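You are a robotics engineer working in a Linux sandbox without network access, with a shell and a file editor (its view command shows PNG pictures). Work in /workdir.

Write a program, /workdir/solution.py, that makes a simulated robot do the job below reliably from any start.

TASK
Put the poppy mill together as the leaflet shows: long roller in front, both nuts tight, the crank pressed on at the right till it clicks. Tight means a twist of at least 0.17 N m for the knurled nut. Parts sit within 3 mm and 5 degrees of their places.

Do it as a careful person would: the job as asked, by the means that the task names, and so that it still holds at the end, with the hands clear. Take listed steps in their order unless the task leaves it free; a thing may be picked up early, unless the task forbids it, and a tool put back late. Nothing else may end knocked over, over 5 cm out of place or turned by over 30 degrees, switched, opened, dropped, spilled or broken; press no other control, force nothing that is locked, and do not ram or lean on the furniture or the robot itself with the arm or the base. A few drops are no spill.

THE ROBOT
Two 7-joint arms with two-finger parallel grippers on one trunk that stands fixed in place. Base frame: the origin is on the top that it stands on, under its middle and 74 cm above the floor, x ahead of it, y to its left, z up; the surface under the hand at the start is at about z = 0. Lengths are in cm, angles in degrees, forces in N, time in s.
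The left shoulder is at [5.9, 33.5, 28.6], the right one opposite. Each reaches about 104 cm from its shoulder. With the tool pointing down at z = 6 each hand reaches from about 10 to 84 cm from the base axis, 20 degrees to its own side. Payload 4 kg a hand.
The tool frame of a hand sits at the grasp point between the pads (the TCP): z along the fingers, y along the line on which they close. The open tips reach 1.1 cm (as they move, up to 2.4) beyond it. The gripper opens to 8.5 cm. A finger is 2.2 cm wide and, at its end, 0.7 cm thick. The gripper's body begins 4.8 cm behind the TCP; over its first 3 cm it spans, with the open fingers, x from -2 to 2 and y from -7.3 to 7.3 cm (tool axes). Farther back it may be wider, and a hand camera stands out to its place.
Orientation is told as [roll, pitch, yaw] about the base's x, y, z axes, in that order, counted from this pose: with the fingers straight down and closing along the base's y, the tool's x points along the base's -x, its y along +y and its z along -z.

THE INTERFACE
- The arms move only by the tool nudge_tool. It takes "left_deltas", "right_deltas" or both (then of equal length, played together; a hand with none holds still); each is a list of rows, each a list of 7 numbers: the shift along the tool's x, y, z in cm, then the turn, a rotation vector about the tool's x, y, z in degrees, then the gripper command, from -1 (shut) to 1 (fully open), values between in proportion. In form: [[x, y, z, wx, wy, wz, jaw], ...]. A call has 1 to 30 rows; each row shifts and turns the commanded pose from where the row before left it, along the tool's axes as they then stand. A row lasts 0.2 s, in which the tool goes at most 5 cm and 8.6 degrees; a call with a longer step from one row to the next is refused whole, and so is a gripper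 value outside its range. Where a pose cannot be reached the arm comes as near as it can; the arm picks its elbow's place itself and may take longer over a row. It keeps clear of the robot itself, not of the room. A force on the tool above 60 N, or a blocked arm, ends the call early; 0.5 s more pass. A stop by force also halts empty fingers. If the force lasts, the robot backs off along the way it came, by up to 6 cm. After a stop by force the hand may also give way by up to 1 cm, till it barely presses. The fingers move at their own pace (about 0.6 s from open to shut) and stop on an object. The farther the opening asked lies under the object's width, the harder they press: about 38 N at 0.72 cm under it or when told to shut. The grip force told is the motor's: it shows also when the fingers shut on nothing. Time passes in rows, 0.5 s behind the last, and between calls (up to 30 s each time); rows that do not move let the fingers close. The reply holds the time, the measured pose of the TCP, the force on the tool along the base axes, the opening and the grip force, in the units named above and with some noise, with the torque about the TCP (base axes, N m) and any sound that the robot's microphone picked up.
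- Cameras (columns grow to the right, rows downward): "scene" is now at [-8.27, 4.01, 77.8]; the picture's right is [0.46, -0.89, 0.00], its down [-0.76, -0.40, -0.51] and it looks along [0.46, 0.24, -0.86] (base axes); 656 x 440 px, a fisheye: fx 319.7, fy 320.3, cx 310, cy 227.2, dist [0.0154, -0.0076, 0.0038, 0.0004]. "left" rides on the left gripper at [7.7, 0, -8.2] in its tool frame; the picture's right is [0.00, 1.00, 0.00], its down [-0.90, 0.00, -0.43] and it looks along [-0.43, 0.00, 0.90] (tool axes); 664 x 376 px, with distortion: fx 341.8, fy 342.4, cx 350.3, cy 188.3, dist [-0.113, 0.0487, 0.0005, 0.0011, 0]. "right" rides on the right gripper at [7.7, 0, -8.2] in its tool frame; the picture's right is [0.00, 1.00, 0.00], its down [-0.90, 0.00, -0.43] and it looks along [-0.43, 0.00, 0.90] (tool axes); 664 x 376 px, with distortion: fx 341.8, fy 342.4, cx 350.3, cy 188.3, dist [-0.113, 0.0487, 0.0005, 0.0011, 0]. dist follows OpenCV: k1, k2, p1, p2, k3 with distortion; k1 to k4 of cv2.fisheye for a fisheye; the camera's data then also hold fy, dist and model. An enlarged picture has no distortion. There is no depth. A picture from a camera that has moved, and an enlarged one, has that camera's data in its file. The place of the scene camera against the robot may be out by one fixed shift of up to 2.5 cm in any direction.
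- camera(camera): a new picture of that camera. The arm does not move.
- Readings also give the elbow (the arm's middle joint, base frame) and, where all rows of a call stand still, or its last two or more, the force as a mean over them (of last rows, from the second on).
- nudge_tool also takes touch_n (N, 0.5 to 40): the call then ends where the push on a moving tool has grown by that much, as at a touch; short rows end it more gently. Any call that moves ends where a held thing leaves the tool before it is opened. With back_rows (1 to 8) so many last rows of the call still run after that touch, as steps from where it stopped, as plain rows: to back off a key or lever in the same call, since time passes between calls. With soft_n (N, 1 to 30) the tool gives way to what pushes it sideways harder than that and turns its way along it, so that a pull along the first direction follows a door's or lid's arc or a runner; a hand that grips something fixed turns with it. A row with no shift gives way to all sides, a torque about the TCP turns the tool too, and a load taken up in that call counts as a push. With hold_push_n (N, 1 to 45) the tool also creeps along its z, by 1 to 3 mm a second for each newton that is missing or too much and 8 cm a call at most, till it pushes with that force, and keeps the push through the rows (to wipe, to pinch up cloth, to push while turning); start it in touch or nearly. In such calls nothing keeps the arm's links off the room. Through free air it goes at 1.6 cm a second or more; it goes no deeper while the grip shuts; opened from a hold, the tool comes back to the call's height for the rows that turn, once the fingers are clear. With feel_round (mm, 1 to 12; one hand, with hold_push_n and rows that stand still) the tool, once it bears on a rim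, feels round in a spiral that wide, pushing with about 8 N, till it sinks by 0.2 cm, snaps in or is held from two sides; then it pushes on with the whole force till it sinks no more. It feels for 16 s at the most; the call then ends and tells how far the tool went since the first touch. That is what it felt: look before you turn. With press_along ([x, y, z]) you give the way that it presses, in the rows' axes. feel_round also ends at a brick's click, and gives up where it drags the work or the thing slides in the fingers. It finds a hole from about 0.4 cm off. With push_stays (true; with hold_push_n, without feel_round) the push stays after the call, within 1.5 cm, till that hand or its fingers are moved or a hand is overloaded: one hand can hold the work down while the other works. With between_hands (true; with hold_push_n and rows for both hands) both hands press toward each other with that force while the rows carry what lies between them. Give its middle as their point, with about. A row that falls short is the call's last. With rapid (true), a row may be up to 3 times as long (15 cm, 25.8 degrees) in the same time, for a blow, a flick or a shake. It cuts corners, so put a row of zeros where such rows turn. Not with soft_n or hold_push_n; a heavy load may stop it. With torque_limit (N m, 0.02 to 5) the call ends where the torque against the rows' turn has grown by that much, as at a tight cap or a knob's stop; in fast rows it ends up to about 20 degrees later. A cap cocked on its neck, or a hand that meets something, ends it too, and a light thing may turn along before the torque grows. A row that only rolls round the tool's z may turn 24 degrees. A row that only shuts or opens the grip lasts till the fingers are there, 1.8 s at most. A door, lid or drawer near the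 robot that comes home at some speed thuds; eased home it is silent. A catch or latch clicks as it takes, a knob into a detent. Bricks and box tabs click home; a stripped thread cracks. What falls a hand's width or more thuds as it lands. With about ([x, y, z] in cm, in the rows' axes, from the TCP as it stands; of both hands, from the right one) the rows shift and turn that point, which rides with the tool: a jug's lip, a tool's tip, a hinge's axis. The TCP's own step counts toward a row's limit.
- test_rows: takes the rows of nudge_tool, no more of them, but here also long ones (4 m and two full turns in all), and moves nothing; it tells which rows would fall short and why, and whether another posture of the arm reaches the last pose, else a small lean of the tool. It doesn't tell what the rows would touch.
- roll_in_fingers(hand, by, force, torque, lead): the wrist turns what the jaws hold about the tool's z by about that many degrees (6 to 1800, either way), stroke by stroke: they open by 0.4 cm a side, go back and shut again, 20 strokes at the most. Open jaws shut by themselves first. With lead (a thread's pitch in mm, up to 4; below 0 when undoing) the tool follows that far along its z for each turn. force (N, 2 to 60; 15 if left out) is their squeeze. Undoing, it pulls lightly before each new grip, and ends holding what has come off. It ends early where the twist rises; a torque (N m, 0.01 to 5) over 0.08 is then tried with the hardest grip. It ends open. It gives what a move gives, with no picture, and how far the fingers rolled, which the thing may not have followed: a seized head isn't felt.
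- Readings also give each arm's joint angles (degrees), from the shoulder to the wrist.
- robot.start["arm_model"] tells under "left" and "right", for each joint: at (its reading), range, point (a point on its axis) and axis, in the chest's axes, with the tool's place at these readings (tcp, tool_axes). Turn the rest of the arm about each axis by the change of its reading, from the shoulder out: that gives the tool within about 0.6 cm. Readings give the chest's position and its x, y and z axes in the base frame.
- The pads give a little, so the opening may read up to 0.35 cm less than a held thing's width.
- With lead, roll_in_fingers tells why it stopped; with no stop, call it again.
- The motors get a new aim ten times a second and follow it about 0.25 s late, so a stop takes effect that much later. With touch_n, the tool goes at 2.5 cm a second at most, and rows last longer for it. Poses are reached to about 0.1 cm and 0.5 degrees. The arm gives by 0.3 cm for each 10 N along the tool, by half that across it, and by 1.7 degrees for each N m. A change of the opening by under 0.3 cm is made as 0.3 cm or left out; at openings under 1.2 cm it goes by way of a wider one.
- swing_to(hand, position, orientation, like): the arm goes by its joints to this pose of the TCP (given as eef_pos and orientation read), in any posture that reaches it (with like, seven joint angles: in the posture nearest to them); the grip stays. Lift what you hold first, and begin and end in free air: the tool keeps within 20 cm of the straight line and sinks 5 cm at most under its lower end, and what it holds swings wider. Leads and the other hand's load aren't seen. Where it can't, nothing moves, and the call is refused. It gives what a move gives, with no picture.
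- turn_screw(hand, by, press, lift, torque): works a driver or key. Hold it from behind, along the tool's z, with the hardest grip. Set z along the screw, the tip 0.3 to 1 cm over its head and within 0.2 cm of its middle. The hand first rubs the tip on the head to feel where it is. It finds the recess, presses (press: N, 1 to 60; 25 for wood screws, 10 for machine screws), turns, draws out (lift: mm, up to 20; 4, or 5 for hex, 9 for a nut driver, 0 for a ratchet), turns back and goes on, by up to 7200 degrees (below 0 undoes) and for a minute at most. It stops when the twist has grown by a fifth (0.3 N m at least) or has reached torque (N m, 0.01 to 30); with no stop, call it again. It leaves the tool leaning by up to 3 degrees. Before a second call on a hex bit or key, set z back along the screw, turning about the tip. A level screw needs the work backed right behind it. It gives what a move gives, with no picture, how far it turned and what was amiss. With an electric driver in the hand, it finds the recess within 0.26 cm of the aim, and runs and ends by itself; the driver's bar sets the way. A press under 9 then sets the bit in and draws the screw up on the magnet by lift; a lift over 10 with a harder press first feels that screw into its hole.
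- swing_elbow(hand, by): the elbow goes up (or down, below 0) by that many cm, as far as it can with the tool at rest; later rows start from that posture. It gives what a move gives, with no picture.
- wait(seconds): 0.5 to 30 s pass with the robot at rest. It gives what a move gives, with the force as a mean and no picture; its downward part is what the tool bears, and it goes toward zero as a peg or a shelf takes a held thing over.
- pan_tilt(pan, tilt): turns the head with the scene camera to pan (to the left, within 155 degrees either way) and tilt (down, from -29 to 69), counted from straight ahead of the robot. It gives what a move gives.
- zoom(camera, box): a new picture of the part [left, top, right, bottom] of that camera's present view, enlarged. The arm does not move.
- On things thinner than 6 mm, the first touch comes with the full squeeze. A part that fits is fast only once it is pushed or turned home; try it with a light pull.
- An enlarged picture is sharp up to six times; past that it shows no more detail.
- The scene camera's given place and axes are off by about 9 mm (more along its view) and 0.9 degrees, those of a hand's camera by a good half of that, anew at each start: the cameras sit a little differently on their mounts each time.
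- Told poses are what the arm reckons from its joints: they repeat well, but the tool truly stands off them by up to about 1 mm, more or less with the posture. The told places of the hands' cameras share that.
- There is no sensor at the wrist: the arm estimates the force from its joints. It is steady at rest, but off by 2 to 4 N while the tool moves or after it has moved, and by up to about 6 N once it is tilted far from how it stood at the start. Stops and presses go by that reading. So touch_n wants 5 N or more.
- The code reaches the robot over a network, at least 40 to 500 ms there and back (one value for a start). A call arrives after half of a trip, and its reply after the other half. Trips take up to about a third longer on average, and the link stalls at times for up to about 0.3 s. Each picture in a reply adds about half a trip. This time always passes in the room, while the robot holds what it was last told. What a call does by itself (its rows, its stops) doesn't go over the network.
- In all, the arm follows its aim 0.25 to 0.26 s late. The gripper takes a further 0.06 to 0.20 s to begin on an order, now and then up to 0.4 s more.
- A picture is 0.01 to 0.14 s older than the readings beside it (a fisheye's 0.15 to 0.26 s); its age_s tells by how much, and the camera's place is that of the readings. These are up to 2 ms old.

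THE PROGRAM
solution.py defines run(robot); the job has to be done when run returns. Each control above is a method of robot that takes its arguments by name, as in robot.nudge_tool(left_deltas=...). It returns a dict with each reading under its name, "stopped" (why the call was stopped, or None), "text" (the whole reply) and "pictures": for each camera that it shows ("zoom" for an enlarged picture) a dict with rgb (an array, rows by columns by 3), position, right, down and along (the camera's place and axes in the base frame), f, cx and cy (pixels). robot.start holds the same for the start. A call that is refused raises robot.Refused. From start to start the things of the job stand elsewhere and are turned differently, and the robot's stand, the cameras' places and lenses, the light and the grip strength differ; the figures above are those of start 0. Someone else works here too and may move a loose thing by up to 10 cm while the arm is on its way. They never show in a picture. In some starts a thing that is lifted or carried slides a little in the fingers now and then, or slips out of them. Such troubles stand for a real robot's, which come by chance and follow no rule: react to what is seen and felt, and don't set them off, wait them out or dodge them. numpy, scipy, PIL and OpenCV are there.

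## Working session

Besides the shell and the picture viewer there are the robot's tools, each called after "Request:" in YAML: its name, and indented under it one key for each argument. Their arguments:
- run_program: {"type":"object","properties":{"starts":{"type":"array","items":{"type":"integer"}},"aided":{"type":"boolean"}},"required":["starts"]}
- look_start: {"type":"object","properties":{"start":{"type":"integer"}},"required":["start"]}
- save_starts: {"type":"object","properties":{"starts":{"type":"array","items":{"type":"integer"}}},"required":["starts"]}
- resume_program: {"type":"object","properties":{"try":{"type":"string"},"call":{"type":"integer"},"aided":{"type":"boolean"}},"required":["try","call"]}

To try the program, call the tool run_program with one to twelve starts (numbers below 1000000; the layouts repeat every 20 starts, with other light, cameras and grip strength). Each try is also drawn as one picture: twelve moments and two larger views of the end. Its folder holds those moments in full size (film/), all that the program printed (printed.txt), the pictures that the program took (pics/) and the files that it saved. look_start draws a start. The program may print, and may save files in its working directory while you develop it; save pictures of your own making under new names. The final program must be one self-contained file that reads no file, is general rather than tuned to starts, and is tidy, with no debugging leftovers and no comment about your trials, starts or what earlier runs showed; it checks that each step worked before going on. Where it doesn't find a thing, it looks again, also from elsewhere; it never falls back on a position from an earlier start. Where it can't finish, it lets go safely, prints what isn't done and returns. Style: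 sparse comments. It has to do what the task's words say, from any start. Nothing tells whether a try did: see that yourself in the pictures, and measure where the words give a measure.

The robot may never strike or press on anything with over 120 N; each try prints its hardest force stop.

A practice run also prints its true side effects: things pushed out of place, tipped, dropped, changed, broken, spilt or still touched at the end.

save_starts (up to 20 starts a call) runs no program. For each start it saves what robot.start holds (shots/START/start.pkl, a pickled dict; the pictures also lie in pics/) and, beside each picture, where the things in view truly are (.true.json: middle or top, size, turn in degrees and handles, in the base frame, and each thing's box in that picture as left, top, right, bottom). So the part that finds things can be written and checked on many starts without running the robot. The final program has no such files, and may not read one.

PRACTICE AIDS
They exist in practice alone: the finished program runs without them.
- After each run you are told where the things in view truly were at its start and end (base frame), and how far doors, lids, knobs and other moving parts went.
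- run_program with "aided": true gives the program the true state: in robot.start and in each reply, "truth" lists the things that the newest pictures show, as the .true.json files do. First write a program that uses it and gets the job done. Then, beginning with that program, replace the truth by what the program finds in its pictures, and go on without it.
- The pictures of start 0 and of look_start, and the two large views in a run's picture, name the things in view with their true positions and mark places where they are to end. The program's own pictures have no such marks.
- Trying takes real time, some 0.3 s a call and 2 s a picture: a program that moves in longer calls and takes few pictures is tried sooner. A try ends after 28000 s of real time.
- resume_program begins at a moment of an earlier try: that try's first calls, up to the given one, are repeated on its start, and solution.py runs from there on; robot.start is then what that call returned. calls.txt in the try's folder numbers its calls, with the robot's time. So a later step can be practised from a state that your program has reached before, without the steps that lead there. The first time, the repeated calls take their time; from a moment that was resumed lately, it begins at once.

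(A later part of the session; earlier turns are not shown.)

```bash
cd /workdir; sed -n 1,420p /tmp/clean.py
```

```text
"""Puts the poppy mill together. Lengths are in cm, angles in degrees, poses are 4 x 4 matrices."""
import collections
import contextlib
import functools
import itertools
import re

import cv2
import numpy as np
from scipy.spatial import ConvexHull, cKDTree
from scipy.spatial.transform import Rotation


# ---------------------------------------------------------------- poses

def pose(shift=(0, 0, 0), turn=(0, 0, 0)):
    T = np.eye(4)
    T[:3, :3] = cv2.Rodrigues(np.radians(np.asarray(turn, float)))[0]
    T[:3, 3] = shift
    return T


def at(x=0.0, y=0.0, z=0.0):
    return pose((x, y, z))


def rot_x(angle):
    return pose(turn=(angle, 0, 0))


def rot_y(angle):
    return pose(turn=(0, angle, 0))


def rot_z(angle):
    return pose(turn=(0, 0, angle))


def inv(T):
    out = np.eye(4)
    out[:3, :3] = T[:3, :3].T
    out[:3, 3] = -T[:3, :3].T @ T[:3, 3]
    return out


def apply(T, points):
    return np.asarray(points, float) @ T[:3, :3].T + T[:3, 3]


def shifted(T, by):
    out = T.copy()
    out[:3, 3] += by
    return out


def turn_of(T):
    return Rotation.from_matrix(T[:3, :3]).as_rotvec(degrees=True)


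def apart(A, B):
    return np.linalg.norm(A[:3, 3] - B[:3, 3]), np.linalg.norm(turn_of(inv(A) @ B))


def unit(v):
    return v / np.maximum(np.linalg.norm(v, axis=-1, keepdims=True), 1e-9)


# ---------------------------------------------------------------- meshes

def rect(x0, x1, y0, y1, z):
    return [(x0, y0, z), (x1, y0, z), (x1, y1, z), (x0, y1, z)]


def loft(rings, colour, place=np.eye(4)):
    return apply(place, np.array(rings, float)), colour


def box(xs, ys, zs, colour):
    return loft([rect(*sorted(xs), *sorted(ys), z) for z in sorted(zs)], colour)


def trunk(profile, colour):
    return loft([rect(-x, x, -y, y, z) for x, y, z in profile], colour)


def lathe(profile, colour, place=np.eye(4), n=24):
    a = np.arange(n) * 2 * np.pi / n
    grow = 2 / (1 + np.cos(np.pi / n))
    return loft([np.c_[grow * r * np.cos(a), grow * r * np.sin(a), np.full(n, z)] for r, z in profile], colour, place)


def prism(outline, ys, colour):
    """An outline in x and z, counterclockwise, drawn out along y."""
    return loft([[(x, y, z) for x, z in outline] for y in sorted(ys, reverse=True)], colour)


class Shape:
    def __init__(self, solids):
        verts, faces, colours, base = [], [], [], 0
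        for rings, colour in solids:
            k, n = rings.shape[:2]
            ids = base + np.arange(k * n).reshape(k, n)
            new = [ids[0, ::-1], ids[-1]]
            new += [np.array([ids[i, j], ids[i, (j + 1) % n], ids[i + 1, (j + 1) % n], ids[i + 1, j]])
                    for i in range(k - 1) for j in range(n)]
            verts.append(rings.reshape(-1, 3))
            faces += new
            colours += [colour] * len(new)
            base += k * n
        self.verts = V = np.vstack(verts)
        self.colours = np.array(colours)
        self.tris = np.array([(f[0], f[i], f[i + 1]) for f in faces for i in range(1, len(f) - 1)])
        self.owner = np.repeat(np.arange(len(faces)), [len(f) - 2 for f in faces])
        span = np.cross(V[self.tris[:, 1]] - V[self.tris[:, 0]], V[self.tris[:, 2]] - V[self.tris[:, 0]])
        total = np.zeros((len(faces), 3))
        np.add.at(total, self.owner, span)
        self.normals = unit(total)
        self.offsets = np.sum(self.normals * V[[f[0] for f in faces]], 1)
        self.areas = np.sum(span * self.normals[self.owner], 1) / 2
        sides = {(f[i - 1], f[i]): k for k, f in enumerate(faces) for i in range(len(f))}
        self.edges = np.array([(a, b, k, sides[b, a]) for (a, b), k in sides.items() if a < b])
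        self.sharp = np.sum(self.normals[self.edges[:, 2]] * self.normals[self.edges[:, 3]], 1) < 0.8
        self.middle = (V.min(0) + V.max(0)) / 2
        self.radius = np.linalg.norm(V - self.middle, axis=1).max()
        self.skins = {}

    def outline(self, eye, step):
        """Evenly spread spots on the edges that face the eye: vertex, vertex, share."""
        front = self.normals @ eye > self.offsets
        a, b, left, right = self.edges.T
        seen = (front[left] != front[right]) | (self.sharp & front[left])
        a, b = a[seen], b[seen]
        length = np.linalg.norm(self.verts[b] - self.verts[a], axis=1)
        ends = np.cumsum(length)
        spots = np.arange(step / 2, ends[-1], step)
        k = np.searchsorted(ends, spots)
        return a[k], b[k], 1 - (ends[k] - spots) / length[k]

    def hides(self, eye, points, slack=0.06):
        out = np.zeros(len(points), bool)
        rays = points - eye
        reach = np.linalg.norm(rays, axis=1)
        near = np.linalg.norm(np.cross(rays, self.middle - eye), axis=1) < self.radius * reach
        front = (self.normals @ eye > self.offsets)[self.owner]
        if not near.any() or not front.any():
            return out
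        rays = (rays[near] * (1 - slack / reach[near])[:, None]).astype(np.float32)
        a, b, c = (self.verts[self.tris[front, i]] - eye for i in range(3))
        sign = np.sign(self.areas[front])
        face = self.owner[front]
        hit = rays @ self.normals[face].T.astype(np.float32) < self.offsets[face] - self.normals[face] @ eye
        for p, q in ((a, b), (b, c), (c, a)):
            hit &= rays @ (np.cross(p, q) * sign[:, None]).T.astype(np.float32) < 0
        out[near] = hit @ sign > 0.5
        return out

    def skin(self, step):
        """Points spread over the surface, and the face of each."""
        if step not in self.skins:
            ends = np.cumsum(np.abs(self.areas))
            k = np.searchsorted(ends, np.arange(step ** 2 / 2, ends[-1], step ** 2))
            k = k[self.areas[k] > 0]
            w = np.arange(len(k))[:, None] * [0.7548777, 0.5698403] % 1
            w = np.where(w.sum(1, keepdims=True) > 1, 1 - w, w)
            a, b, c = (self.verts[self.tris[k, i]] for i in range(3))
            self.skins[step] = a + (b - a) * w[:, :1] + (c - a) * w[:, 1:], self.owner[k]
        return self.skins[step]

    def corners(self):
        return self.verts[ConvexHull(self.verts).vertices]

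    def cloud(self):
        step = max(0.5, self.radius / 20)
        ends = self.verts[self.edges[self.sharp, :2]]
        rims = [np.linspace(a, b, int(np.linalg.norm(b - a) / (0.6 * step)) + 1, endpoint=False) for a, b in ends]
        return np.vstack([self.skin(step)[0], self.verts] + rims)


# ---------------------------------------------------------------- the mill and its parts
# The body's frame lies on the table under its middle: x to its back, y to its left.

FLOOR, WALL_TOP, SLOT_X, AXLE_Z, STUD_Y, STUD_TOP, LEDGE_Z = 1.2, 12.17, 1.86, 9.57, 5.7, 14.05, 11.55
KEEPER_LEG, KEEPER_TOP, HOPPER_TOP, COVER_LIP, AXLE_END, CRANK_SEAT = 2.04, 3.2, 8.45, 0.79, 9.0, 7.35
KEEPER_Z, NUT_Z, SCUTTLE_X, PITCH, TIGHT = 10.2, 13.4, -0.38, 0.1, 0.27
ALONG_Y = rot_x(-90)
Z = np.array([0.0, 0.0, 1.0])


def slotted_wall(half, foot, top, slot_x, slot_z, ys):
    outline = [(-half, foot), (half, foot), (half, top)]
    for x in (slot_x, -slot_x):
        outline += [(x + 0.65, top), (x + 0.45, top - 0.2), (x + 0.45, slot_z),
                    (x - 0.45, slot_z), (x - 0.45, top - 0.2), (x - 0.65, top)]
    return prism(outline + [(-half, top)], ys, "wood")


def body_solids():
    solids = [box((-6.8, 6.8), (-7, 7), (0, FLOOR), "wood"), box((5.6, 6.8), (-4, 4), (FLOOR, 6.5), "wood")]
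    for y in (1, -1):
        solids += [slotted_wall(6.8, FLOOR, WALL_TOP, SLOT_X, AXLE_Z - 0.4, (4 * y, 7 * y)),
                   lathe([(0.3, WALL_TOP), (0.3, STUD_TOP - 0.1), (0.2, STUD_TOP)], "steel", at(y=STUD_Y * y), 12),
                   box((-1.15, 1.15), (7 * y, 9.16 * y), (0, 0.27), "steel")]
        for x in (1, -1):
            solids += [box((4.46 * x, 6.8 * x), (2.84 * y, 4 * y), (10.38, LEDGE_Z), "steel"),
                       box((6.16 * x, 6.8 * x), (2.84 * y, 4 * y), (LEDGE_Z, 12.42), "steel")]
    return solids


def roller_solids(end):
    return [lathe([(1.65, -3.9), (1.8, -3.75), (1.8, 3.75), (1.65, 3.9)], "stone", ALONG_Y, 36),
            lathe([(0.4, 3.9), (0.4, 6.1), (0.3, 6.2)], "steel", ALONG_Y, 12),
            lathe([(0.3, -end), (0.4, 0.1 - end), (0.4, -3.9)], "steel", ALONG_Y, 12)]


def keeper_solids():
    legs = [prism([(x - 0.27, 0), (x + 0.27, 0), (x + 0.39, 0.16), (x + 0.39, KEEPER_LEG), (x - 0.39, KEEPER_LEG),
                   (x - 0.39, 0.16)], (-1.19, 1.19), "black") for x in (SLOT_X, -SLOT_X)]
    return legs + [box((-3.38, 3.38), (-1.19, 1.19), (KEEPER_LEG, KEEPER_TOP), "black"),
                   lathe([(0.35, KEEPER_LEG - 0.001), (0.35, KEEPER_TOP + 0.001)], "black", n=16)]


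def tip_reach(opening):
    return np.sqrt(5.715 ** 2 - (opening / 2 - 0.59) ** 2) - 3.19


def pinches(spot, across, width, depths, cost=0.0):
    """Grips that close along one line, from all round it: tool pose in the part's frame, width, cost."""
    across = np.array(across, float)
    first = np.cross(across, [1, 0, 0] if abs(across[2]) > 0.9 else [0, 0, 1])
    out = []
    for sign, angle, (rank, depth) in itertools.product((1, -1), range(0, 360, 15), enumerate(depths)):
        z = apply(pose(turn=across * angle), unit(first))
        G = np.eye(4)
        G[:3, :3] = np.c_[np.cross(sign * across, z), sign * across, z]
        G[:3, 3] = spot + z * (depth - tip_reach(width))
        out.append((G, width, cost + 0.6 * rank))
    return out


def round_pinches(spot, width, depths, step, cost=0.0):
    return [grip for a in np.radians(np.arange(0, 180, step))
            for grip in pinches(spot, (np.cos(a), np.sin(a), 0), width, depths, cost)]


Grips = collections.namedtuple("Grips", "poses widths costs family")


class Kind:
    """turns: how many turns about z look alike. lies: the ways it can lie on the table, the usual ones first.
    shaky: lies that only a fall leads to. tipped: slants at which it may be let go, to drop into its usual lie."""

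    def __init__(self, solids, colour, turns=1, lies=(np.eye(4),), usual=1, shaky=(), tipped=(), grips=(), perch=None):
        self.shape, self.colour, self.turns, self.usual, self.pinches = Shape(solids), colour, turns, usual, grips
        self.lies, self.tipped = [self.set_down(T) for T in lies], [self.set_down(T) for T in tipped]
        self.alike = [rot_z(360 * k / turns) for k in range(turns)]
        self.on_table = self.lies[:usual] + self.tipped + self.lies[usual:]
        self.lies += [self.set_down(T) for T in shaky]
        if perch:
            self.lies = [at(z=perch)] + self.lies
            self.alike = [rot_y(angle) @ T for angle in range(0, 360, 15) for T in self.alike]

    def set_down(self, T):
        return shifted(T, -apply(T, self.shape.middle) * [1, 1, 0] - Z * apply(T, self.shape.verts)[:, 2].min())

    def is_tipped(self, T):
        return any(np.allclose(T[2], slant[2]) for slant in self.tipped)

    def grips(self):
        """The pinches that leave room for the hand: poses, widths, costs, and a number shared by those that are alike."""
        roomy = [(G, width, cost) for G, width, cost in self.pinches
                 if box_gap(apply(inv(G), self.shape.cloud), hand_boxes(min(width + 0.5, 8.5))) > 0.05]
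        poses, widths, costs = (np.array(column) for column in zip(*roomy))
        marks = np.sin((np.array(self.alike)[:, None] @ poses).reshape(-1, len(poses), 16) @ np.sqrt(np.arange(2, 18))).sum(0)
        return Grips(poses, widths, costs, np.unique(marks.round(6), return_inverse=True)[1])

    def slants(self):
        """Tilts about its middle, some 30 degrees apart, for a part that has fallen on something."""
        heights = np.linspace(1, -1, 150)
        turns, ups = 2.39996 * np.arange(150), []
        for up in np.c_[np.sqrt(1 - heights ** 2)[:, None] * np.c_[np.cos(turns), np.sin(turns)], heights]:
            if all(other @ S[:3, :3] @ up < 0.87 for other in ups for S in self.alike):
                ups.append(up)
        return [pose(turn=Rotation.align_vectors(Z, up)[0].as_rotvec(degrees=True)) @ at(*-self.shape.middle) for up in ups]


UP, OVER, SIDE, END = np.eye(4), rot_x(180), rot_x(90), rot_y(90)
ROLLER_GRIPS = ([(ALONG_Y @ G, width, cost) for G, width, cost in round_pinches((0, 0, 0), 3.6, (0.9, 0.6), 15)]
                + pinches((0, 0, 0), (0, 1, 0), 7.8, (-0.58,), 2))
KINDS = {
    "body": Kind(body_solids(), "wood"),
    "leaflet": Kind([prism([(-9.65, 0), (-9.3, 0), (4.2, 26.35), (3.85, 26.5)], (-21, 21), "paper"),
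                     box((-9.2, 9.65), (-21, 21), (0, 0.3), "paper")], "paper"),
    "rest": Kind([box((-6.2, 6.2), (-5.6, 5.6), (0, 0.45), "wood")]
                 + [slotted_wall(6.2, 0.45, 3.15, 3.6, 2.38, (4.2 * y, 5.6 * y)) for y in (1, -1)], "wood", 2),
    "scuttle": Kind(
        [trunk([(5.94, 3.78, 0), (5.94, 3.78, 4.9), (5.52, 3.41, 4.9), (5.52, 3.41, 0.42)], "walnut"),
         lathe([(0.56, 0), (0.56, 0.76), (0.95, 1.14), (0.95, 2.08), (0.77, 2.21)], "brass",
               at(-5.94, 0, 2.77) @ rot_y(-90), 16)],
        "walnut", 1, (UP, SIDE, rot_x(-90), OVER, END),
        grips=pinches((-5.77, 0, 4.4), (1, 0, 0), 0.45, (0.45,)) + pinches((0, 0, 3.2), (0, 1, 0), 7.7, (0.9,), 0.5)
        + pinches((5.77, 0, 3.7), (1, 0, 0), 0.45, (0.8,), 1)
        + [g for y in (1, -1) for g in pinches((-0.5, 3.62 * y, 3.7), (0, 1, 0), 0.45, (0.8,), 1)
           + pinches((0, 3.5 * y, 2.45), (0, 0, 1), 4.9, (1.2,), 1)]),
    "long roller": Kind(roller_solids(AXLE_END), "stone", 1, grips=ROLLER_GRIPS, perch=2.78),
    "short roller": Kind(roller_solids(6.2), "stone", 2, grips=ROLLER_GRIPS, perch=2.78),
    "keeper": Kind(keeper_solids(), "black", 2, (UP, rot_y(59.5), SIDE, OVER), shaky=(END,),
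                   grips=pinches((0, 0, 2.7), (0, 1, 0), 2.4, (0.5, 0.3))
                   + pinches((0, 0, 2.7), (1, 0, 0), 6.8, (0.5, 0.3), 1.5) + pinches((0, 0, 0.8), (1, 0, 0), 4.5, (0.5,), 1.5)
                   + [g for x in (1, -1) for z in (1.1, 2.4) for g in pinches((SLOT_X * x, 0, z), (0, 1, 0), 2.4, (0.6,), 1.5)]),
    "nut": Kind([lathe([(0.33, 0.6), (0.33, 0), (0.8, 0), (0.8, 0.505), (1.255, 0.505), (1.255, 1.6), (0.33, 1.6), (0.33, 0.61)],
                       "brass")],
                "brass", 24, (UP, SIDE, OVER), shaky=(rot_x(48),),
                grips=round_pinches((0, 0, 1), 2.45, (0.7, 0.45), 15)
                + [g for z in (0.6, 1.25) for g in round_pinches((0, 0, z), 2.45, (0.45,), 15, 1)]),
    "crank": Kind(
        [lathe([(0.42, 1.5), (0.42, 0), (1.08, 0), (1.08, 2.05), (0.93, 2.19)], "red"),
         box((0.89, 7.56), (-0.76, 0.76), (0.02, 0.54), "red"),
         lathe([(0.58, 0.54), (0.99, 1.51), (0.99, 5.53), (0.68, 5.79)], "wood", at(6.69))],
        "red", 1, (rot_x(89), rot_x(-89), UP), 3,
        grips=pinches((0, 0, 1.8), (1, 0, 0), 2.2, (0.85, 0.6)) + pinches((0, 0, 1.3), (1, 0, 0), 2.2, (0.6,))
        + pinches((0, 0, 1.3), (0, 1, 0), 2.2, (0.9, 0.6)) + pinches((0, 0, 1.8), (0, 1, 0), 2.2, (0.85,), 0.3)
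        + pinches((3.5, 0, 0.28), (0, 0, 1), 0.52, (0.6, 0.3), 1)),
    "hopper": Kind(
        [trunk([(5.94, 3.88, 0), (5.94, 3.88, 0.38)], "steel"),
         trunk([(1.56, 3.88, 0.38), (5.59, 3.88, 7.28), (5.59, 3.88, HOPPER_TOP), (5.29, 3.58, HOPPER_TOP),
                (5.29, 3.58, 7.25), (1.27, 3.56, 0.4)], "steel")],
        "steel", 2, (UP, rot_y(92.5), SIDE, OVER),
        grips=pinches((0, 0, 7.2), (0, 1, 0), 7.8, (1.1,))
        + [g for y in (1, -1) for g in pinches((0, 3.73 * y, 7.2), (0, 1, 0), 0.3, (0.9,), 1)]
        + [g for x, z in ((0, 1.8), (3, 6.5), (-3, 6.5)) for g in pinches((x, 0, z), (0, 1, 0), 7.8, (1.1,), 1)]
        + [g for x in (1, -1) for y in (1, -1) for g in pinches((4.6 * x, 2.5 * y, 0.19), (0, 0, 1), 0.38, (0.8,), 1.5)]),
    "cover": Kind(
        [trunk([(5.15, 3.45, 0), (5.15, 3.45, COVER_LIP)], "wood"), trunk([(5.8, 4.1, COVER_LIP), (5.8, 4.1, 1.23)], "wood"),
         lathe([(0.81, 1.23), (1.09, 1.94), (1.09, 3.15), (0.8, 3.47)], "wood")],
        "wood", 2, (UP, rot_x(146), rot_y(156)), shaky=(OVER,), tipped=(rot_x(35), rot_y(28)),
        grips=round_pinches((0, 0, 2.55), 2.2, (1.0, 0.7), 15) + pinches((0, 0, 0.3), (0, 1, 0), 6.9, (0.35,), 2)
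        + [g for x, y in ((0, 2.8), (0, -2.8), (4.4, 0), (-4.4, 0)) for g in pinches((x, y, 0.61), (0, 0, 1), 1.23, (0.7,), 2)]),
}
AXLE_STUB = Shape([lathe([(0.3, -AXLE_END), (0.4, 0.1 - AXLE_END), (0.4, -6.6)], "steel", ALONG_Y, 12)])
PARTS = {name: KINDS[name.rstrip(" 12")] for name in (
    "body", "leaflet", "scuttle", "crank", "long roller", "short roller", "rest", "cover", "hopper", "nut 1", "nut 2",
    "keeper 1", "keeper 2")}


# ---------------------------------------------------------------- the robot's shape

UPPER_ARM, FOREARM, WRIST = 42.08, 31.43, 30.95
POST = [lathe([(4.7, 0), (4.7, 4.6)], "black"), box((-3.5, 3.5), (-3.5, 3.5), (4.6, 9), "black"),
        box((-9, 7.6), (-2.9, 2.9), (9, 10.9), "black"),
        loft([rect(-2.8, 1.2, -2, 2, 10.9), rect(-12, -8, -2, 2, 45)], "black")]
UPPER_ARM_SHAPE = Shape([lathe([(7, 0), (6.5, UPPER_ARM + 5)], "paper", n=12)])
FOREARM_SHAPE = Shape([lathe([(6, 0), (5, FOREARM + 4)], "paper", n=12)])


def column(x, y):
    return [lathe([(5.2, 0), (5.2, 20), (6.5, 24), (6.5, 35)], "paper", at(x, y)),
            box((x - 7.5, x), (y - 3.8, y + 3.8), (0, 14), "paper")]


def pad_shapes(opening):
    """The pads, and a sleeve over the part of them that the knuckles may hide."""
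    tip, y = tip_reach(opening), opening / 2
    outline = [(-1.1, tip - 3.74), (1.1, tip - 3.74), (1.1, tip - 0.44), (0.97, tip - 0.13), (0.66, tip),
               (-0.66, tip), (-0.97, tip - 0.13), (-1.1, tip - 0.44)]
    pads = [prism(outline, (s * (y + a), s * (y + b)), "black") for s in (1, -1) for a, b in ((0, 0.153), (0.153, 0.667))]
    sleeves = [box((-1.3, 1.05), (s * (y - 0.1), s * (y + 0.8)), (tip - 4, tip - 2.5), "black") for s in (1, -1)]
    return Shape(pads), Shape(sleeves)


def hand_boxes(opening):
    """Rows of x, y and z limits in the tool's frame, for the half with y above 0; the finger comes first."""
    tip, y = tip_reach(opening), opening / 2
    return np.array([
        (-0.8, 0.8, y, y + 0.7, tip - 0.3, tip), (-1.1, 1.1, y, y + 0.7, tip - 3.75, tip - 0.25),
        (-0.75, 0.75, y + 0.7, y + 1.35, tip - 3.4, tip - 0.6), (-1.4, 1.4, y + 0.2, y + 1.5, tip - 5.2, tip - 3.3),
        (-1.4, 1.4, y + 1.5, y + 3.2, tip - 5.4, tip - 3.8), (-2, 2, 0.3, max(y + 3.2, 5.3), -6, tip - 5.2),
        (-2, 2, 0, 7.3, -8.5, -4.8), (-3.8, 3.8, 0, 3.8, -22, -8.5), (-6.1, -3.7, 0, 1.9, -11.6, -7.4),
        (3.7, 9.8, 0, 1.5, -12.5, -7.6), (3.7, 8.2, 0, 4.7, -16.6, -13.4), (-4.5, 4.5, 0, 4.5, -34, -22)])


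@functools.lru_cache(64)
def hand_shape(opening, boxes=None):
    return Shape([box(b[0:2], s * b[2:4], b[4:6], "black") for b in hand_boxes(opening)[:boxes] for s in (1, -1)])


# ---------------------------------------------------------------- pictures

# Brightness, redness and blueness against the table's, as logarithms: least and most.
COLOURS = {
    "table": ((-0.9, 0.6), (-0.12, 0.14), (-0.08, 0.07)),
    "wood": ((-0.9, 0.7), (0.42, 0.78), (-0.5, -0.17)),
    "walnut": ((-1.9, 0.1), (0.37, 0.85), (-0.43, -0.03)),
    "brass": ((-1.2, 0.6), (0.15, 0.88), (-1.6, -0.42)),
    "black": ((-1.8, -0.05), (0.11, 0.47), (-0.12, 0.1)),
    "red": ((-1.3, 0.3), (0.8, 1.7), (-0.18, 0.05)),
    "stone": ((-0.7, 0.7), (0.27, 0.54), (-0.2, 0.03)),
    "paper": ((-0.3, 1.0), (0.23, 0.5), (-0.2, 0.03)),
    "steel": ((-1.5, 0.9), (0.0, 0.55), (-0.24, 0.05)),
    "glare": ((0.55, 2.0), (0.15, 0.6), (-1.3, 0.03)),
    "mirrored wood": ((-1.8, -0.95), (0.3, 0.54), (-0.37, -0.1)),
}
SHEEN = {"brass": "glare", "steel": "glare", "black": "mirrored wood"}
ON_TABLE = (1, 1, 0.05, 0.01, 0.01, 8)
Match = collections.namedtuple("Match", "score share spots")


class Guess:
    """A pose, and by how much it may be off along and about its parent's axes."""

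    def __init__(self, T, spread):
        self.T, self.prior, self.spread = T.copy(), T.copy(), np.array(spread, float)

    def offset(self):
        return np.r_[self.T[:3, 3] - self.prior[:3, 3], turn_of(self.T @ inv(self.prior))]

    def move(self, step):
```

```bash
cd /workdir; sed -n 420,900p /tmp/clean.py
```

```text
    def move(self, step):
        self.T = pose(self.T[:3, 3] + step[:3], step[3:]) @ at(*-self.T[:3, 3]) @ self.T


class Camera:
    def __init__(self, name, spread):
        self.name, self.fix, self.table = name, Guess(np.eye(4), spread), None


def told_pose(picture):
    T = at(*picture["position"])
    T[:3, :3] = Rotation.from_matrix(np.array([picture[k] for k in ("right", "down", "along")]).T).as_matrix()
    return T


def lookup(image, uv):
    uv = np.ascontiguousarray(uv, np.float32)
    return cv2.remap(image, uv, None, cv2.INTER_LINEAR, borderMode=cv2.BORDER_REPLICATE).astype(np.float32)


class View:
    def __init__(self, picture, camera, tool=None):
        self.rgb, self.camera, self.tool, self.told = picture["rgb"], camera, tool, told_pose(picture)
        self.f, self.centre = picture["f"], np.array([picture["cx"], picture["cy"]])
        self.values, self.maps = (self.rgb.astype(np.uint16) + 12) * 200, {}
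        sparse = np.log(self.values[::5, ::5]).reshape(-1, 3)
        green = (sparse[:, 1] > sparse[:, 0] + 0.14) & (sparse[:, 2] > sparse[:, 0] + 0.05)
        if green.mean() > 0.2 or camera.table is None:
            camera.table = np.median(sparse[green] if green.any() else sparse, axis=0)
        self.table = camera.table

    @property
    def T(self):
        return self.told @ self.camera.fix.T

    def pixels(self, q):
        return q[..., :2] / np.maximum(q[..., 2:], 0.1) * self.f + self.centre

    def project(self, points):
        return self.pixels(apply(inv(self.T), points))

    def holds(self, uv):
        return np.all((uv > 4) & (uv < np.array(self.rgb.shape[1::-1]) - 5), axis=-1)

    def smooth(self, sigma):
        if ("smooth", sigma) not in self.maps:
            self.maps["smooth", sigma] = cv2.GaussianBlur(self.values, (0, 0), sigma)
        return self.maps["smooth", sigma]

    def noise(self):
        rows = self.smooth(0.75)[::3].astype(np.float32)
        return np.median(np.linalg.norm(rows[:, 2::3] - rows[:, :-2:3], axis=2)) / 2.2

    def logs(self):
        return (np.log(plane) - level for plane, level in zip(cv2.split(self.smooth(1.2)), self.table))

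    def chance(self, colour):
        """How well each pixel goes with a colour, from 0 to 255."""
        if colour not in self.maps:
            r, g, b = self.logs()
            off = sum((np.maximum(np.maximum(low - t, t - high), 0) / soft) ** 2
                      for t, (low, high), soft in zip(((r + g + b) / 3, r - g, b - g), COLOURS[colour], (0.2, 0.05, 0.04)))
            self.maps[colour] = (255.5 * np.exp(-off / 2)).astype(np.uint8)
            if colour in SHEEN:
                self.maps[colour] = np.maximum(self.maps[colour], self.chance(SHEEN[colour]) // 5 * 4)
        return self.maps[colour]

    def grain(self, sigma):
        """Cosine and sine of twice the edges' normal, spread out by sigma pixels."""
        if "grain" not in self.maps:
            xx = yy = xy = 0
            for plane in self.logs():
                x, y = (cv2.Sobel(plane, cv2.CV_32F, *d, scale=1 / 8) for d in ((1, 0), (0, 1)))
                xx, yy, xy = xx + x * x, yy + y * y, xy + x * y
            self.maps["grain"] = np.dstack([xx - yy, 2 * xy]) / (xx + yy + 0.03 ** 2)[..., None]
        spread = cv2.GaussianBlur(self.maps["grain"], (0, 0), sigma)
        spread /= np.maximum(np.hypot(spread[..., 0], spread[..., 1]), min(1, 1.5 / sigma))[..., None]
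        return spread

    def sees(self, points, others):
        eye = self.T[:3, 3]
        seen = self.holds(self.project(points))
        for shape, T in others:
            if seen.any():
                seen[seen] = ~shape.hides(apply(inv(T), eye), apply(inv(T), points[seen]))
        return seen

    def edge_spots(self, shape, T, others, step):
        """Spots on the part's edges that are in sight and the edges' ways there, in its own frame."""
        a, b, share = shape.outline(apply(inv(T), self.T[:3, 3]), step)
        span = shape.verts[b] - shape.verts[a]
        spots = shape.verts[a] + span * share[:, None]
        seen = self.sees(apply(T, spots), [(shape, T)] + others)
        return spots[seen], unit(span[seen])

    def skin_spots(self, shape, T, others, step):
        spots, faces = shape.skin(step)
        seen = self.sees(apply(T, spots), [(shape, T)] + others)
        rays = unit(apply(inv(T), self.T[:3, 3]) - spots[seen])
        weight = np.maximum(np.sum(rays * shape.normals[faces[seen]], 1), 1e-3)
        return spots[seen], shape.colours[faces[seen]], weight

    def normals(self, M, spots, ways):
        q = apply(M, spots)
        uv = self.pixels(q)
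        along = unit(self.pixels(apply(M, spots + 0.01 * ways)) - uv)
        return q, uv, along[:, ::-1] * [1, -1]

    def edges_near(self, uv, normal, sigma):
        """How far along each normal the picture's edges lie, and how strong they are."""
        step = max(0.5, sigma / 4)
        offsets = np.arange(-np.ceil(3 * sigma / step) - 2, np.ceil(3 * sigma / step) + 3) * step
        blur = max(0.75, round(sigma / 2.5) / 2)
        lines = uv[:, None] + offsets[:, None] * normal[:, None]
        along = normal[:, None, ::-1] * [2, -2]
        profile = sum(lookup(self.smooth(blur), lines + k * along) for k in (-1, 0, 1))
        profile /= profile.mean(1, keepdims=True)
        slope = np.linalg.norm(profile[:, 2:] - profile[:, :-2], axis=2) / (2 * step) * max(1, blur)
        left, mid, right = slope[:, :-2], slope[:, 1:-1], slope[:, 2:]
        peak = (mid > left) & (mid >= right)
        where = offsets[2:-2] + step * peak * 0.5 * (left - right) / np.minimum(left - 2 * mid + right, -1e-9)
        return where, peak * mid


def adjust(terms, free, widths):
    """Moves the free guesses till the models' edges lie on the pictures'.
    A term is a view, a shape, its guess, whether the hand holds it, and what may hide it."""
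    slot = {id(guess): np.arange(6 * k, 6 * k + 6) for k, guess in enumerate(free)}
    firm = np.concatenate([guess.spread ** -2.0 for guess in free])
    for width in widths:
        spots = [view.edge_spots(shape, (view.tool if held else np.eye(4)) @ guess.T, others, shape.radius / 25)
                 for view, shape, guess, held, others in terms]
        for _ in range(3):
            H, g = np.diag(firm), -firm * np.concatenate([guess.offset() for guess in free])
            for (view, _, guess, held, _), (P, ways) in zip(terms, spots):
                if len(P) < 8:
                    continue
                parent = inv(view.T) @ (view.tool if held else np.eye(4))
                q, uv, normal = view.normals(parent @ guess.T, P, ways)
                sigma = max(1.2, width * view.f / np.median(q[:, 2]))
                where, slope = view.edges_near(uv, normal, sigma)
                pull = slope ** 2.5 / (slope ** 2 + 0.05 ** 2) * np.exp(-0.5 * (where / sigma) ** 2)
                total = pull.sum(1)
                miss = (pull * where).sum(1) / (total + 1e-9)
                weight = total / (total + 0.1) / (2 * sigma) ** 2
                G = np.c_[normal, -np.sum(normal * q[:, :2], 1) / q[:, 2]] * view.f / q[:, 2:]
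                Gp = G @ parent[:3, :3]
                blocks = [(guess, np.c_[Gp, np.radians(np.cross(P @ guess.T[:3, :3].T, Gp))]),
                          (view.camera.fix, -np.c_[G, np.radians(np.cross(q, G))])]
                blocks = [(slot[id(owner)], J) for owner, J in blocks if id(owner) in slot]
                k, J = np.concatenate([b[0] for b in blocks]), np.hstack([b[1] for b in blocks])
                H[np.ix_(k, k)] += J.T @ (J * weight[:, None])
                g[k] += J.T @ (weight * miss)
            step = 1.4 * np.linalg.solve(H, g)
            for guess in free:
                guess.move(step[slot[id(guess)]])


def match(view, shape, T, others):
    """How well the picture shows the shape there, from 0 to 1, and how much of it is in sight."""
    P, ways = view.edge_spots(shape, T, others, shape.radius / 25)
    spots, colours, weight = view.skin_spots(shape, T, others, shape.radius / 12)
    if len(P) < 12 or len(spots) < 6:
        return Match(0.0, 0.0, 0)
    q, uv, normal = view.normals(inv(view.T) @ T, P, ways)
    sigma = max(1.2, 0.006 * shape.radius * view.f / np.median(q[:, 2]))
    where, slope = view.edges_near(uv, normal, sigma)
    faint = np.hypot(0.015, 2 * view.noise / lookup(view.smooth(3), uv[:, None]).mean(2))
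    rarity = np.sum(normal @ np.linalg.inv(normal.T @ normal / len(P) + 0.03 * np.eye(2)) * normal, 1)
    edges = np.average(np.max(slope ** 2 / (slope ** 2 + faint ** 2) * np.exp(-0.5 * (where / sigma) ** 2), 1), weights=rarity)
    uv = view.project(apply(T, spots))[None]
    tint = sum(np.sum((weight * lookup(view.chance(c), uv)[0])[colours == c]) for c in set(colours)) / weight.sum() / 255
    whole = len(shape.outline(apply(inv(T), view.T[:3, 3]), shape.radius / 25)[0])
    bare = max(len(view.edge_spots(shape, T, [], shape.radius / 25)[0]), 0.4 * whole)
    return Match(float(edges * tint), len(P) / bare, len(P))


def cover_mask(view, others):
    mask = np.zeros(view.rgb.shape[:2], np.uint8)
    for shape, T in others:
        q = apply(inv(view.T) @ T, shape.verts)
        for tri in view.pixels(q)[shape.tris[(q[shape.tris, 2] > 1).all(1)]]:
            cv2.fillConvexPoly(mask, np.round(tri).astype(np.int32), 1)
    return cv2.dilate(mask, np.ones((5, 5), np.uint8)) > 0


def search(view, kind, lies, area, others, most=7, turn=10):
    """Likely poses of a part that lies on the table; area tells for points whether it may be there."""
    shape, C = kind.shape, view.T
    step = np.clip(shape.radius / 10, 0.35, 1.5)
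    grid = np.stack(np.meshgrid(np.arange(-10, 100, step), np.arange(-75, 75, step), [0.0]), -1).reshape(-1, 3)
    grid = grid[area(grid)]
    middle = grid + [0, 0, apply(lies[0], shape.middle)[2]]
    uv = view.project(middle)
    inside = view.holds(uv)
    if not inside.any():
        return []
    grid, uv = grid[inside], uv[inside].astype(int)
    distance = np.median(apply(inv(C), middle[inside])[:, 2])
    scale, free = view.f / distance, ~cover_mask(view, others)
    tints = {c: view.chance(c) * free for c in set(shape.colours)}
    if "steel" in tints:
        tints["steel"] = np.minimum(tints["steel"], 255 - view.chance("table"))
    side = int(shape.radius * scale) | 1
    grid = grid[cv2.blur(tints[kind.colour], (side, side))[uv[:, 1], uv[:, 0]] > 18]
    grain = view.grain(0.6 * step * scale)
    grain[~free] = 0
    for tint in tints.values():
        tint[~free] = 75
    tiles = np.floor(grid[:, :2] / (distance / 4)) @ [1, 1000]
    found = []
    for tile in np.unique(tiles):
        spots = grid[tiles == tile]
        centre = spots[np.argmin(np.linalg.norm(spots - spots.mean(0), axis=1))]
        moves = ((spots - centre) @ C[:3, :3])[:, None].astype(np.float32)
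        for lie in lies:
            turns = kind.turns if abs(lie[2, 2]) > 0.99 else 1
            for yaw in np.arange(0, 360 / turns, turn if turns < 10 else 360):
                T = at(*centre) @ rot_z(yaw) @ lie
                P, ways = view.edge_spots(shape, T, [], shape.radius / 6)
                S, colours, weight = view.skin_spots(shape, T, [], shape.radius / 6)
                if len(P) < 8 or len(S) < 4:
                    continue
                q, _, normal = view.normals(inv(C) @ T, P, ways)
                double = np.c_[normal[:, 0] ** 2 - normal[:, 1] ** 2, 2 * normal[:, 0] * normal[:, 1]]
                score = lookup(grain, view.pixels(q + moves)).reshape(len(spots), -1) @ double.ravel() / len(P)
                for c in set(colours):
                    mine = colours == c
                    q = apply(inv(C) @ T, S[mine])
                    score += 0.6 / 255 * lookup(tints[c], view.pixels(q + moves)) @ weight[mine] / weight.sum()
                for _ in range(2):
                    k = np.argmax(score)
                    found.append((score[k], shifted(T, spots[k] - centre)))
                    score[np.linalg.norm(spots - spots[k], axis=1) < shape.radius] = -1
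    best = []
    for score, T in sorted(found, key=lambda f: -f[0])[:200]:
        if len(best) < most and all(d > 3 * step or a > 25 for d, a in (apart(T, other) for other in best)):
            best.append(T)
    return best


def settle(looks, shape, T, spread, wide=1.0):
    """Fits a shape to some views, each with what hides things in it: weight of evidence, score, share seen, pose."""
    guess = Guess(T, spread)
    widths = np.clip(shape.radius / 10, 0.35, 1.5) * np.array([0.9 * wide, 0.5 * wide, 0.3, 0.15])
    adjust([(view, shape, guess, False, others) for view, others in looks], [guess], widths)
    score, share, spots = np.array([match(view, shape, guess.T, others) for view, others in looks]).T
    return (score - 0.33) @ spots, score @ share / (share.sum() + 1e-9), share.mean(), guess.T


def find(view, kind, lies, area, others, spread=ON_TABLE):
    """The best match of a part on the table: score, pose."""
    fits = [settle([(view, others)], kind.shape, T, spread) for T in search(view, kind, lies, area, others)]
    return max([(score * min(1, share / 0.6), T) for _, score, share, T in fits], key=lambda f: f[0], default=(0.0, None))


def mosaic(raw, zooms, f=800.0, size=(1640, 1180), centre=(820, 640)):
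    """One picture without distortion from the fisheye's and its enlarged parts."""
    lens = np.array([[raw["f"], 0, raw["cx"]], [0, raw["fy"], raw["cy"]], [0, 0, 1]])
    flat = np.array([[f, 0, centre[0]], [0, f, centre[1]], [0, 0, 1]])
    rgb = cv2.fisheye.undistortImage(raw["rgb"], lens, np.array(raw["dist"]), Knew=flat, new_size=size)
    for zoom in zooms:
        k = f / zoom["f"]
        warp = np.array([[k, 0, centre[0] - k * zoom["cx"]], [0, k, centre[1] - k * zoom["cy"]]])
        cv2.warpAffine(zoom["rgb"], warp, size, rgb, cv2.INTER_LINEAR, cv2.BORDER_TRANSPARENT)
    return {**raw, "rgb": rgb, "f": f, "cx": centre[0], "cy": centre[1]}


# ---------------------------------------------------------------- the arms

DOWN = rot_y(180)
SHUT = 0.0


class Trouble(Exception):
    """A step didn't go as it should."""


def dot(a, b):
    return np.sum(a * b, -1)


def angle_about(axis, a, b):
    return np.degrees(np.arctan2(dot(np.cross(a, b), axis), dot(a, b)))


def tilt_of(T):
    return np.degrees(np.arccos(np.clip(-T[..., 2, 2], -1, 1)))


def pointing(start, end):
    return pose(start, Rotation.align_vectors(end - start, Z)[0].as_rotvec(degrees=True))


def line(A, B, step=2.0, turn=6.0):
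    """Poses on the straight way from A to B, without A."""
    distance, angle = apart(A, B)
    n = int(max(distance / step, angle / turn)) + 1
    shift, spin = (B[:3, 3] - A[:3, 3]) / n, turn_of(inv(A) @ B) / n
    return [shifted(A @ pose(turn=spin * k), shift * k) for k in range(1, n + 1)]


class Arm:
    def __init__(self, robot, side):
        self.robot, self.side = robot, side
        joints = robot.start["arm_model"][side]["point"]
        self.shoulder = np.array([joints[0][0], joints[0][1], joints[1][2]]) + robot.start["chest position"]
        self.outward = np.sign(self.shoulder[1])
        self.read(robot.start)
        self.asked, self.held, self.hold, self.way_out = self.opening, None, None, []
        self.parked, self.slipped, self.failed = False, False, []
        self.camera = Camera(side, [0.5] * 3 + [0.5] * 3)
        self.lens = robot.start["pictures"][side]
        self.mount = inv(self.T) @ told_pose(self.lens)

    def read(self, reply):
        value = {key: np.array(reply[f"{self.side}_{key}"], float)
                 for key in ("eef_pos", "orientation", "opening", "elbow", "joint angles")}
        self.T = at(*value["eef_pos"])
        self.T[:3, :3] = Rotation.from_euler("xyz", value["orientation"], degrees=True).as_matrix() @ DOWN[:3, :3]
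        self.opening, self.elbow, self.joints = float(value["opening"]), value["elbow"], value["joint angles"]
        return reply

    def links(self, wrist, tool):
        """With the elbow up: its place, the wrist's axis, and how far the joints are from their limits."""
        span = wrist - self.shoulder
        reach, out = np.linalg.norm(span, axis=-1), unit(span)
        across = unit(np.cross(Z, out))
        foot = ((UPPER_ARM ** 2 - FOREARM ** 2 + reach ** 2) / (2 * reach))[..., None]
        elbow = self.shoulder + out * foot + np.cross(out, across) * np.sqrt(np.maximum(UPPER_ARM ** 2 - foot ** 2, 0))
        fore = unit(wrist - elbow)
        hinge = unit(np.cross(fore, tool))
        bend = np.degrees(np.arccos(np.clip(dot(fore, tool), -1, 1)))
        lean = np.degrees(np.arcsin(np.clip(dot(elbow - self.shoulder, np.cross(across, Z)) / UPPER_ARM, -1, 1)))
        play = [3 * (reach - 25.5), 4 * (72.5 - reach), 3 * (lean - 5), 114 - bend, bend - 8, 150 - np.abs(angle_about(fore, across, hinge))]
        return elbow, hinge, np.min(play, axis=0)

    def posture(self, T):
        """Elbow, wrist, the hand's roll and the play left to the joints' limits, for one pose or many."""
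        tool = T[..., :3, 2]
        wrist = T[..., :3, 3] - WRIST * tool
        elbow, hinge, play = self.links(wrist, tool)
        roll = angle_about(tool, hinge, T[..., :3, 1]) % 360
        return elbow, wrist, roll, np.minimum(play, 160 - np.abs(roll - 180))

    def settings(self, T):
        """The wrist's bearing, distance and height from the shoulder, the tool's direction, the hand's roll."""
        _, wrist, roll, _ = self.posture(T)
        x, y, _ = wrist - self.shoulder
        return np.r_[np.arctan2(y, x), np.hypot(x, y), wrist[2], T[:3, 2], roll]

    def pose_for(self, settings):
        s = np.asarray(settings, float)
        wrist = np.stack([self.shoulder[0] + s[..., 1] * np.cos(s[..., 0]),
                          self.shoulder[1] + s[..., 1] * np.sin(s[..., 0]), s[..., 2]], -1)
        tool, roll = unit(s[..., 3:6]), np.radians(s[..., 6:])
        hinge = self.links(wrist, tool)[1]
        y = hinge * np.cos(roll) + np.cross(tool, hinge) * np.sin(roll)
        T = np.zeros(s.shape[:-1] + (4, 4))
        T[..., :3, :] = np.stack([np.cross(y, tool), y, tool, wrist + WRIST * tool], -1)
        T[..., 3, 3] = 1
        return T

    def sweep(self, A, B, step=3.5, turn=7.5):
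        """Poses from A to B round the shoulder, so that the last joint keeps off its stop."""
        a, b = self.settings(A), self.settings(B)
        fine = self.pose_for(np.linspace(a, b, 100))
        moved = np.linalg.norm(np.diff(fine[:, :3, 3], axis=0), axis=1)
        turned = np.degrees(np.arccos(np.clip((np.sum(fine[:-1, :3, :3] * fine[1:, :3, :3], (1, 2)) - 1) / 2, -1, 1)))
        effort = np.r_[0, np.cumsum(np.maximum(moved / step, turned / turn) + 1e-9)]
        marks = np.linspace(0, effort[-1], int(effort[-1]) + 2)[1:]
        return list(self.pose_for(a + np.interp(marks, effort, np.linspace(0, 1, 100))[:, None] * (b - a)))

    def solids(self):
        wrist = self.T[:3, 3] - WRIST * self.T[:3, 2]
        return [(UPPER_ARM_SHAPE, pointing(self.shoulder, self.elbow)), (FOREARM_SHAPE, pointing(self.elbow, wrist)),
                (hand_shape(round(self.opening, 1)), self.T)]

    def rows(self, path):
        jaw = float(np.clip(self.asked / 4.26 - 1, -1, 1))
        steps = [inv(A) @ B for A, B in zip([self.T] + path, path)]
        return [[*map(float, D[:3, 3]), *map(float, turn_of(D)), jaw] for D in steps]

    def can_follow(self, path):
        keep = np.unique(np.linspace(-1, len(path) - 1, 30).astype(int)[1:].clip(0))
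        try:
            reply = self.robot.test_rows(**{f"{self.side}_deltas": self.rows([path[k] for k in keep])})
        except self.robot.Refused:
            return False
        return not any("fall short" in key for key in reply)

    def nudge(self, path, **options):
        self.parked = False
        reply = self.read(self.robot.nudge_tool(**{f"{self.side}_deltas": self.rows(path)}, **options))
        stopped = reply["stopped"] or ""
        if self.held and ("left the tool" in stopped or self.opening < 0.03):
            self.slipped = True
            raise Trouble(f"the {self.held} slipped out of the fingers")
        if "blocked" in stopped:
            self.failed += [path[-1]] * 2
            raise Trouble(f"the {self.side} arm met something")
        return reply

    def follow(self, path):
        for part in np.array_split(np.arange(len(path)), len(path) // 30 + 1):
            goal, reply = path[part[-1]], self.nudge([path[k] for k in part])
            if not reply["stopped"] and 0.7 < apart(self.T, goal)[0] < 3:
                reply = self.nudge(line(self.T, goal))
            distance, angle = apart(self.T, goal)
            if reply["stopped"] or distance > 1 or angle > 4:
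                raise Trouble(f"the {self.side} arm was held up: {reply['stopped'] or 'out of reach'}")

    def straighten(self):
        """With the hand high up and pointing down, brings the arm to the posture that the plans reckon with."""
        bearing, *_, roll = self.settings(self.T)
        like = np.array([-self.outward * np.degrees(bearing), 10, 0, 72, 0, 98, self.outward * (roll - 180)])
        if np.abs(like - self.joints).max() > 35:
            orientation = Rotation.from_matrix((self.T @ inv(DOWN))[:3, :3]).as_euler("xyz", degrees=True)
            self.read(self.robot.swing_to(hand=self.side, position=self.T[:3, 3].tolist(),
                                          orientation=orientation.tolist(), like=like.tolist()))

    def unwind(self):
        """Turns the last joint back from its stop."""
        back = self.outward * (np.clip(self.joints[6], -70, 70) - self.joints[6])
        if abs(back) > 20:
            self.follow([self.T @ rot_z(turn) for turn in np.linspace(0, back, int(abs(back) / 20) + 2)[1:]])

    def raise_elbow(self):
        """Swings the elbow as high as it goes; tells whether it had strayed from there."""
        before = self.elbow
        with contextlib.suppress(self.robot.Refused):
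            self.read(self.robot.swing_elbow(hand=self.side, by=20.0))
        return np.linalg.norm(self.elbow - before) > 1

    def go(self, T, step=2.0):
        self.follow(line(self.T, T, step))

    def feel(self, T, force, step=0.4):
        """Goes toward T till it touches something; tells how far short of T it stopped."""
        distance = apart(self.T, T)[0]
        way = unit(T[:3, 3] - self.T[:3, 3])
        self.nudge(line(self.T, T, max(step, distance / 29)), touch_n=force)
        return float(way @ (T[:3, 3] - self.T[:3, 3]))

    def press(self, way, forces):
        """Presses ever harder till something clicks, then eases off; tells whether it did."""
        def push(force, rows):
            return self.nudge([self.T] * rows, hold_push_n=force, press_along=(way @ self.T[:3, :3]).tolist())

        clicked = any(sound in ("snap", "click") for force in forces for sound in re.findall(r"\w+", push(force, 12).get("heard", "")))
        push(6, 8)
        return clicked

    def roll(self, by, torque):
        """Screws on what is between the fingers; tells whether the twist reached the torque."""
        reply = self.read(self.robot.roll_in_fingers(hand=self.side, by=float(by), torque=torque, lead=10 * PITCH))
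        self.asked = self.opening
        self.unwind()
        return "torque asked" in (reply["stopped"] or "")

    def set_jaws(self, opening):
        self.asked = opening
        self.nudge([self.T])

    def picture(self, points=None):
        """An enlarged picture that takes in the points, or else all that the hand's camera sees."""
        lens = self.lens
        size = np.array(lens["rgb"].shape[1::-1])
        low, high = np.zeros(2), size
        if points is not None:
            q = apply(inv(self.T @ self.mount @ self.camera.fix.T), points)
            rays = np.c_[np.clip(q[:, :2] / np.maximum(q[:, 2:], 1), -1.2, 1.2), np.ones(len(q))]
            matrix = np.array([[lens["f"], 0, lens["cx"]], [0, lens["fy"], lens["cy"]], [0, 0, 1]])
            uv = cv2.projectPoints(rays, np.zeros(3), np.zeros(3), matrix, np.array(lens["dist"], float))[0][:, 0]
            uv = np.clip(uv, 0, size)
            half = size * np.clip(np.max(np.ptp(uv, axis=0) / size), 0.25, 1) / 2
            middle = np.clip((uv.min(0) + uv.max(0)) / 2, half, size - half)
            low, high = middle - half, middle + half
        shot = self.robot.zoom(camera=self.side, box=[int(round(v)) for v in (*low, *high)])["pictures"]["zoom"]
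        self.T = told_pose(shot) @ inv(self.mount)
```

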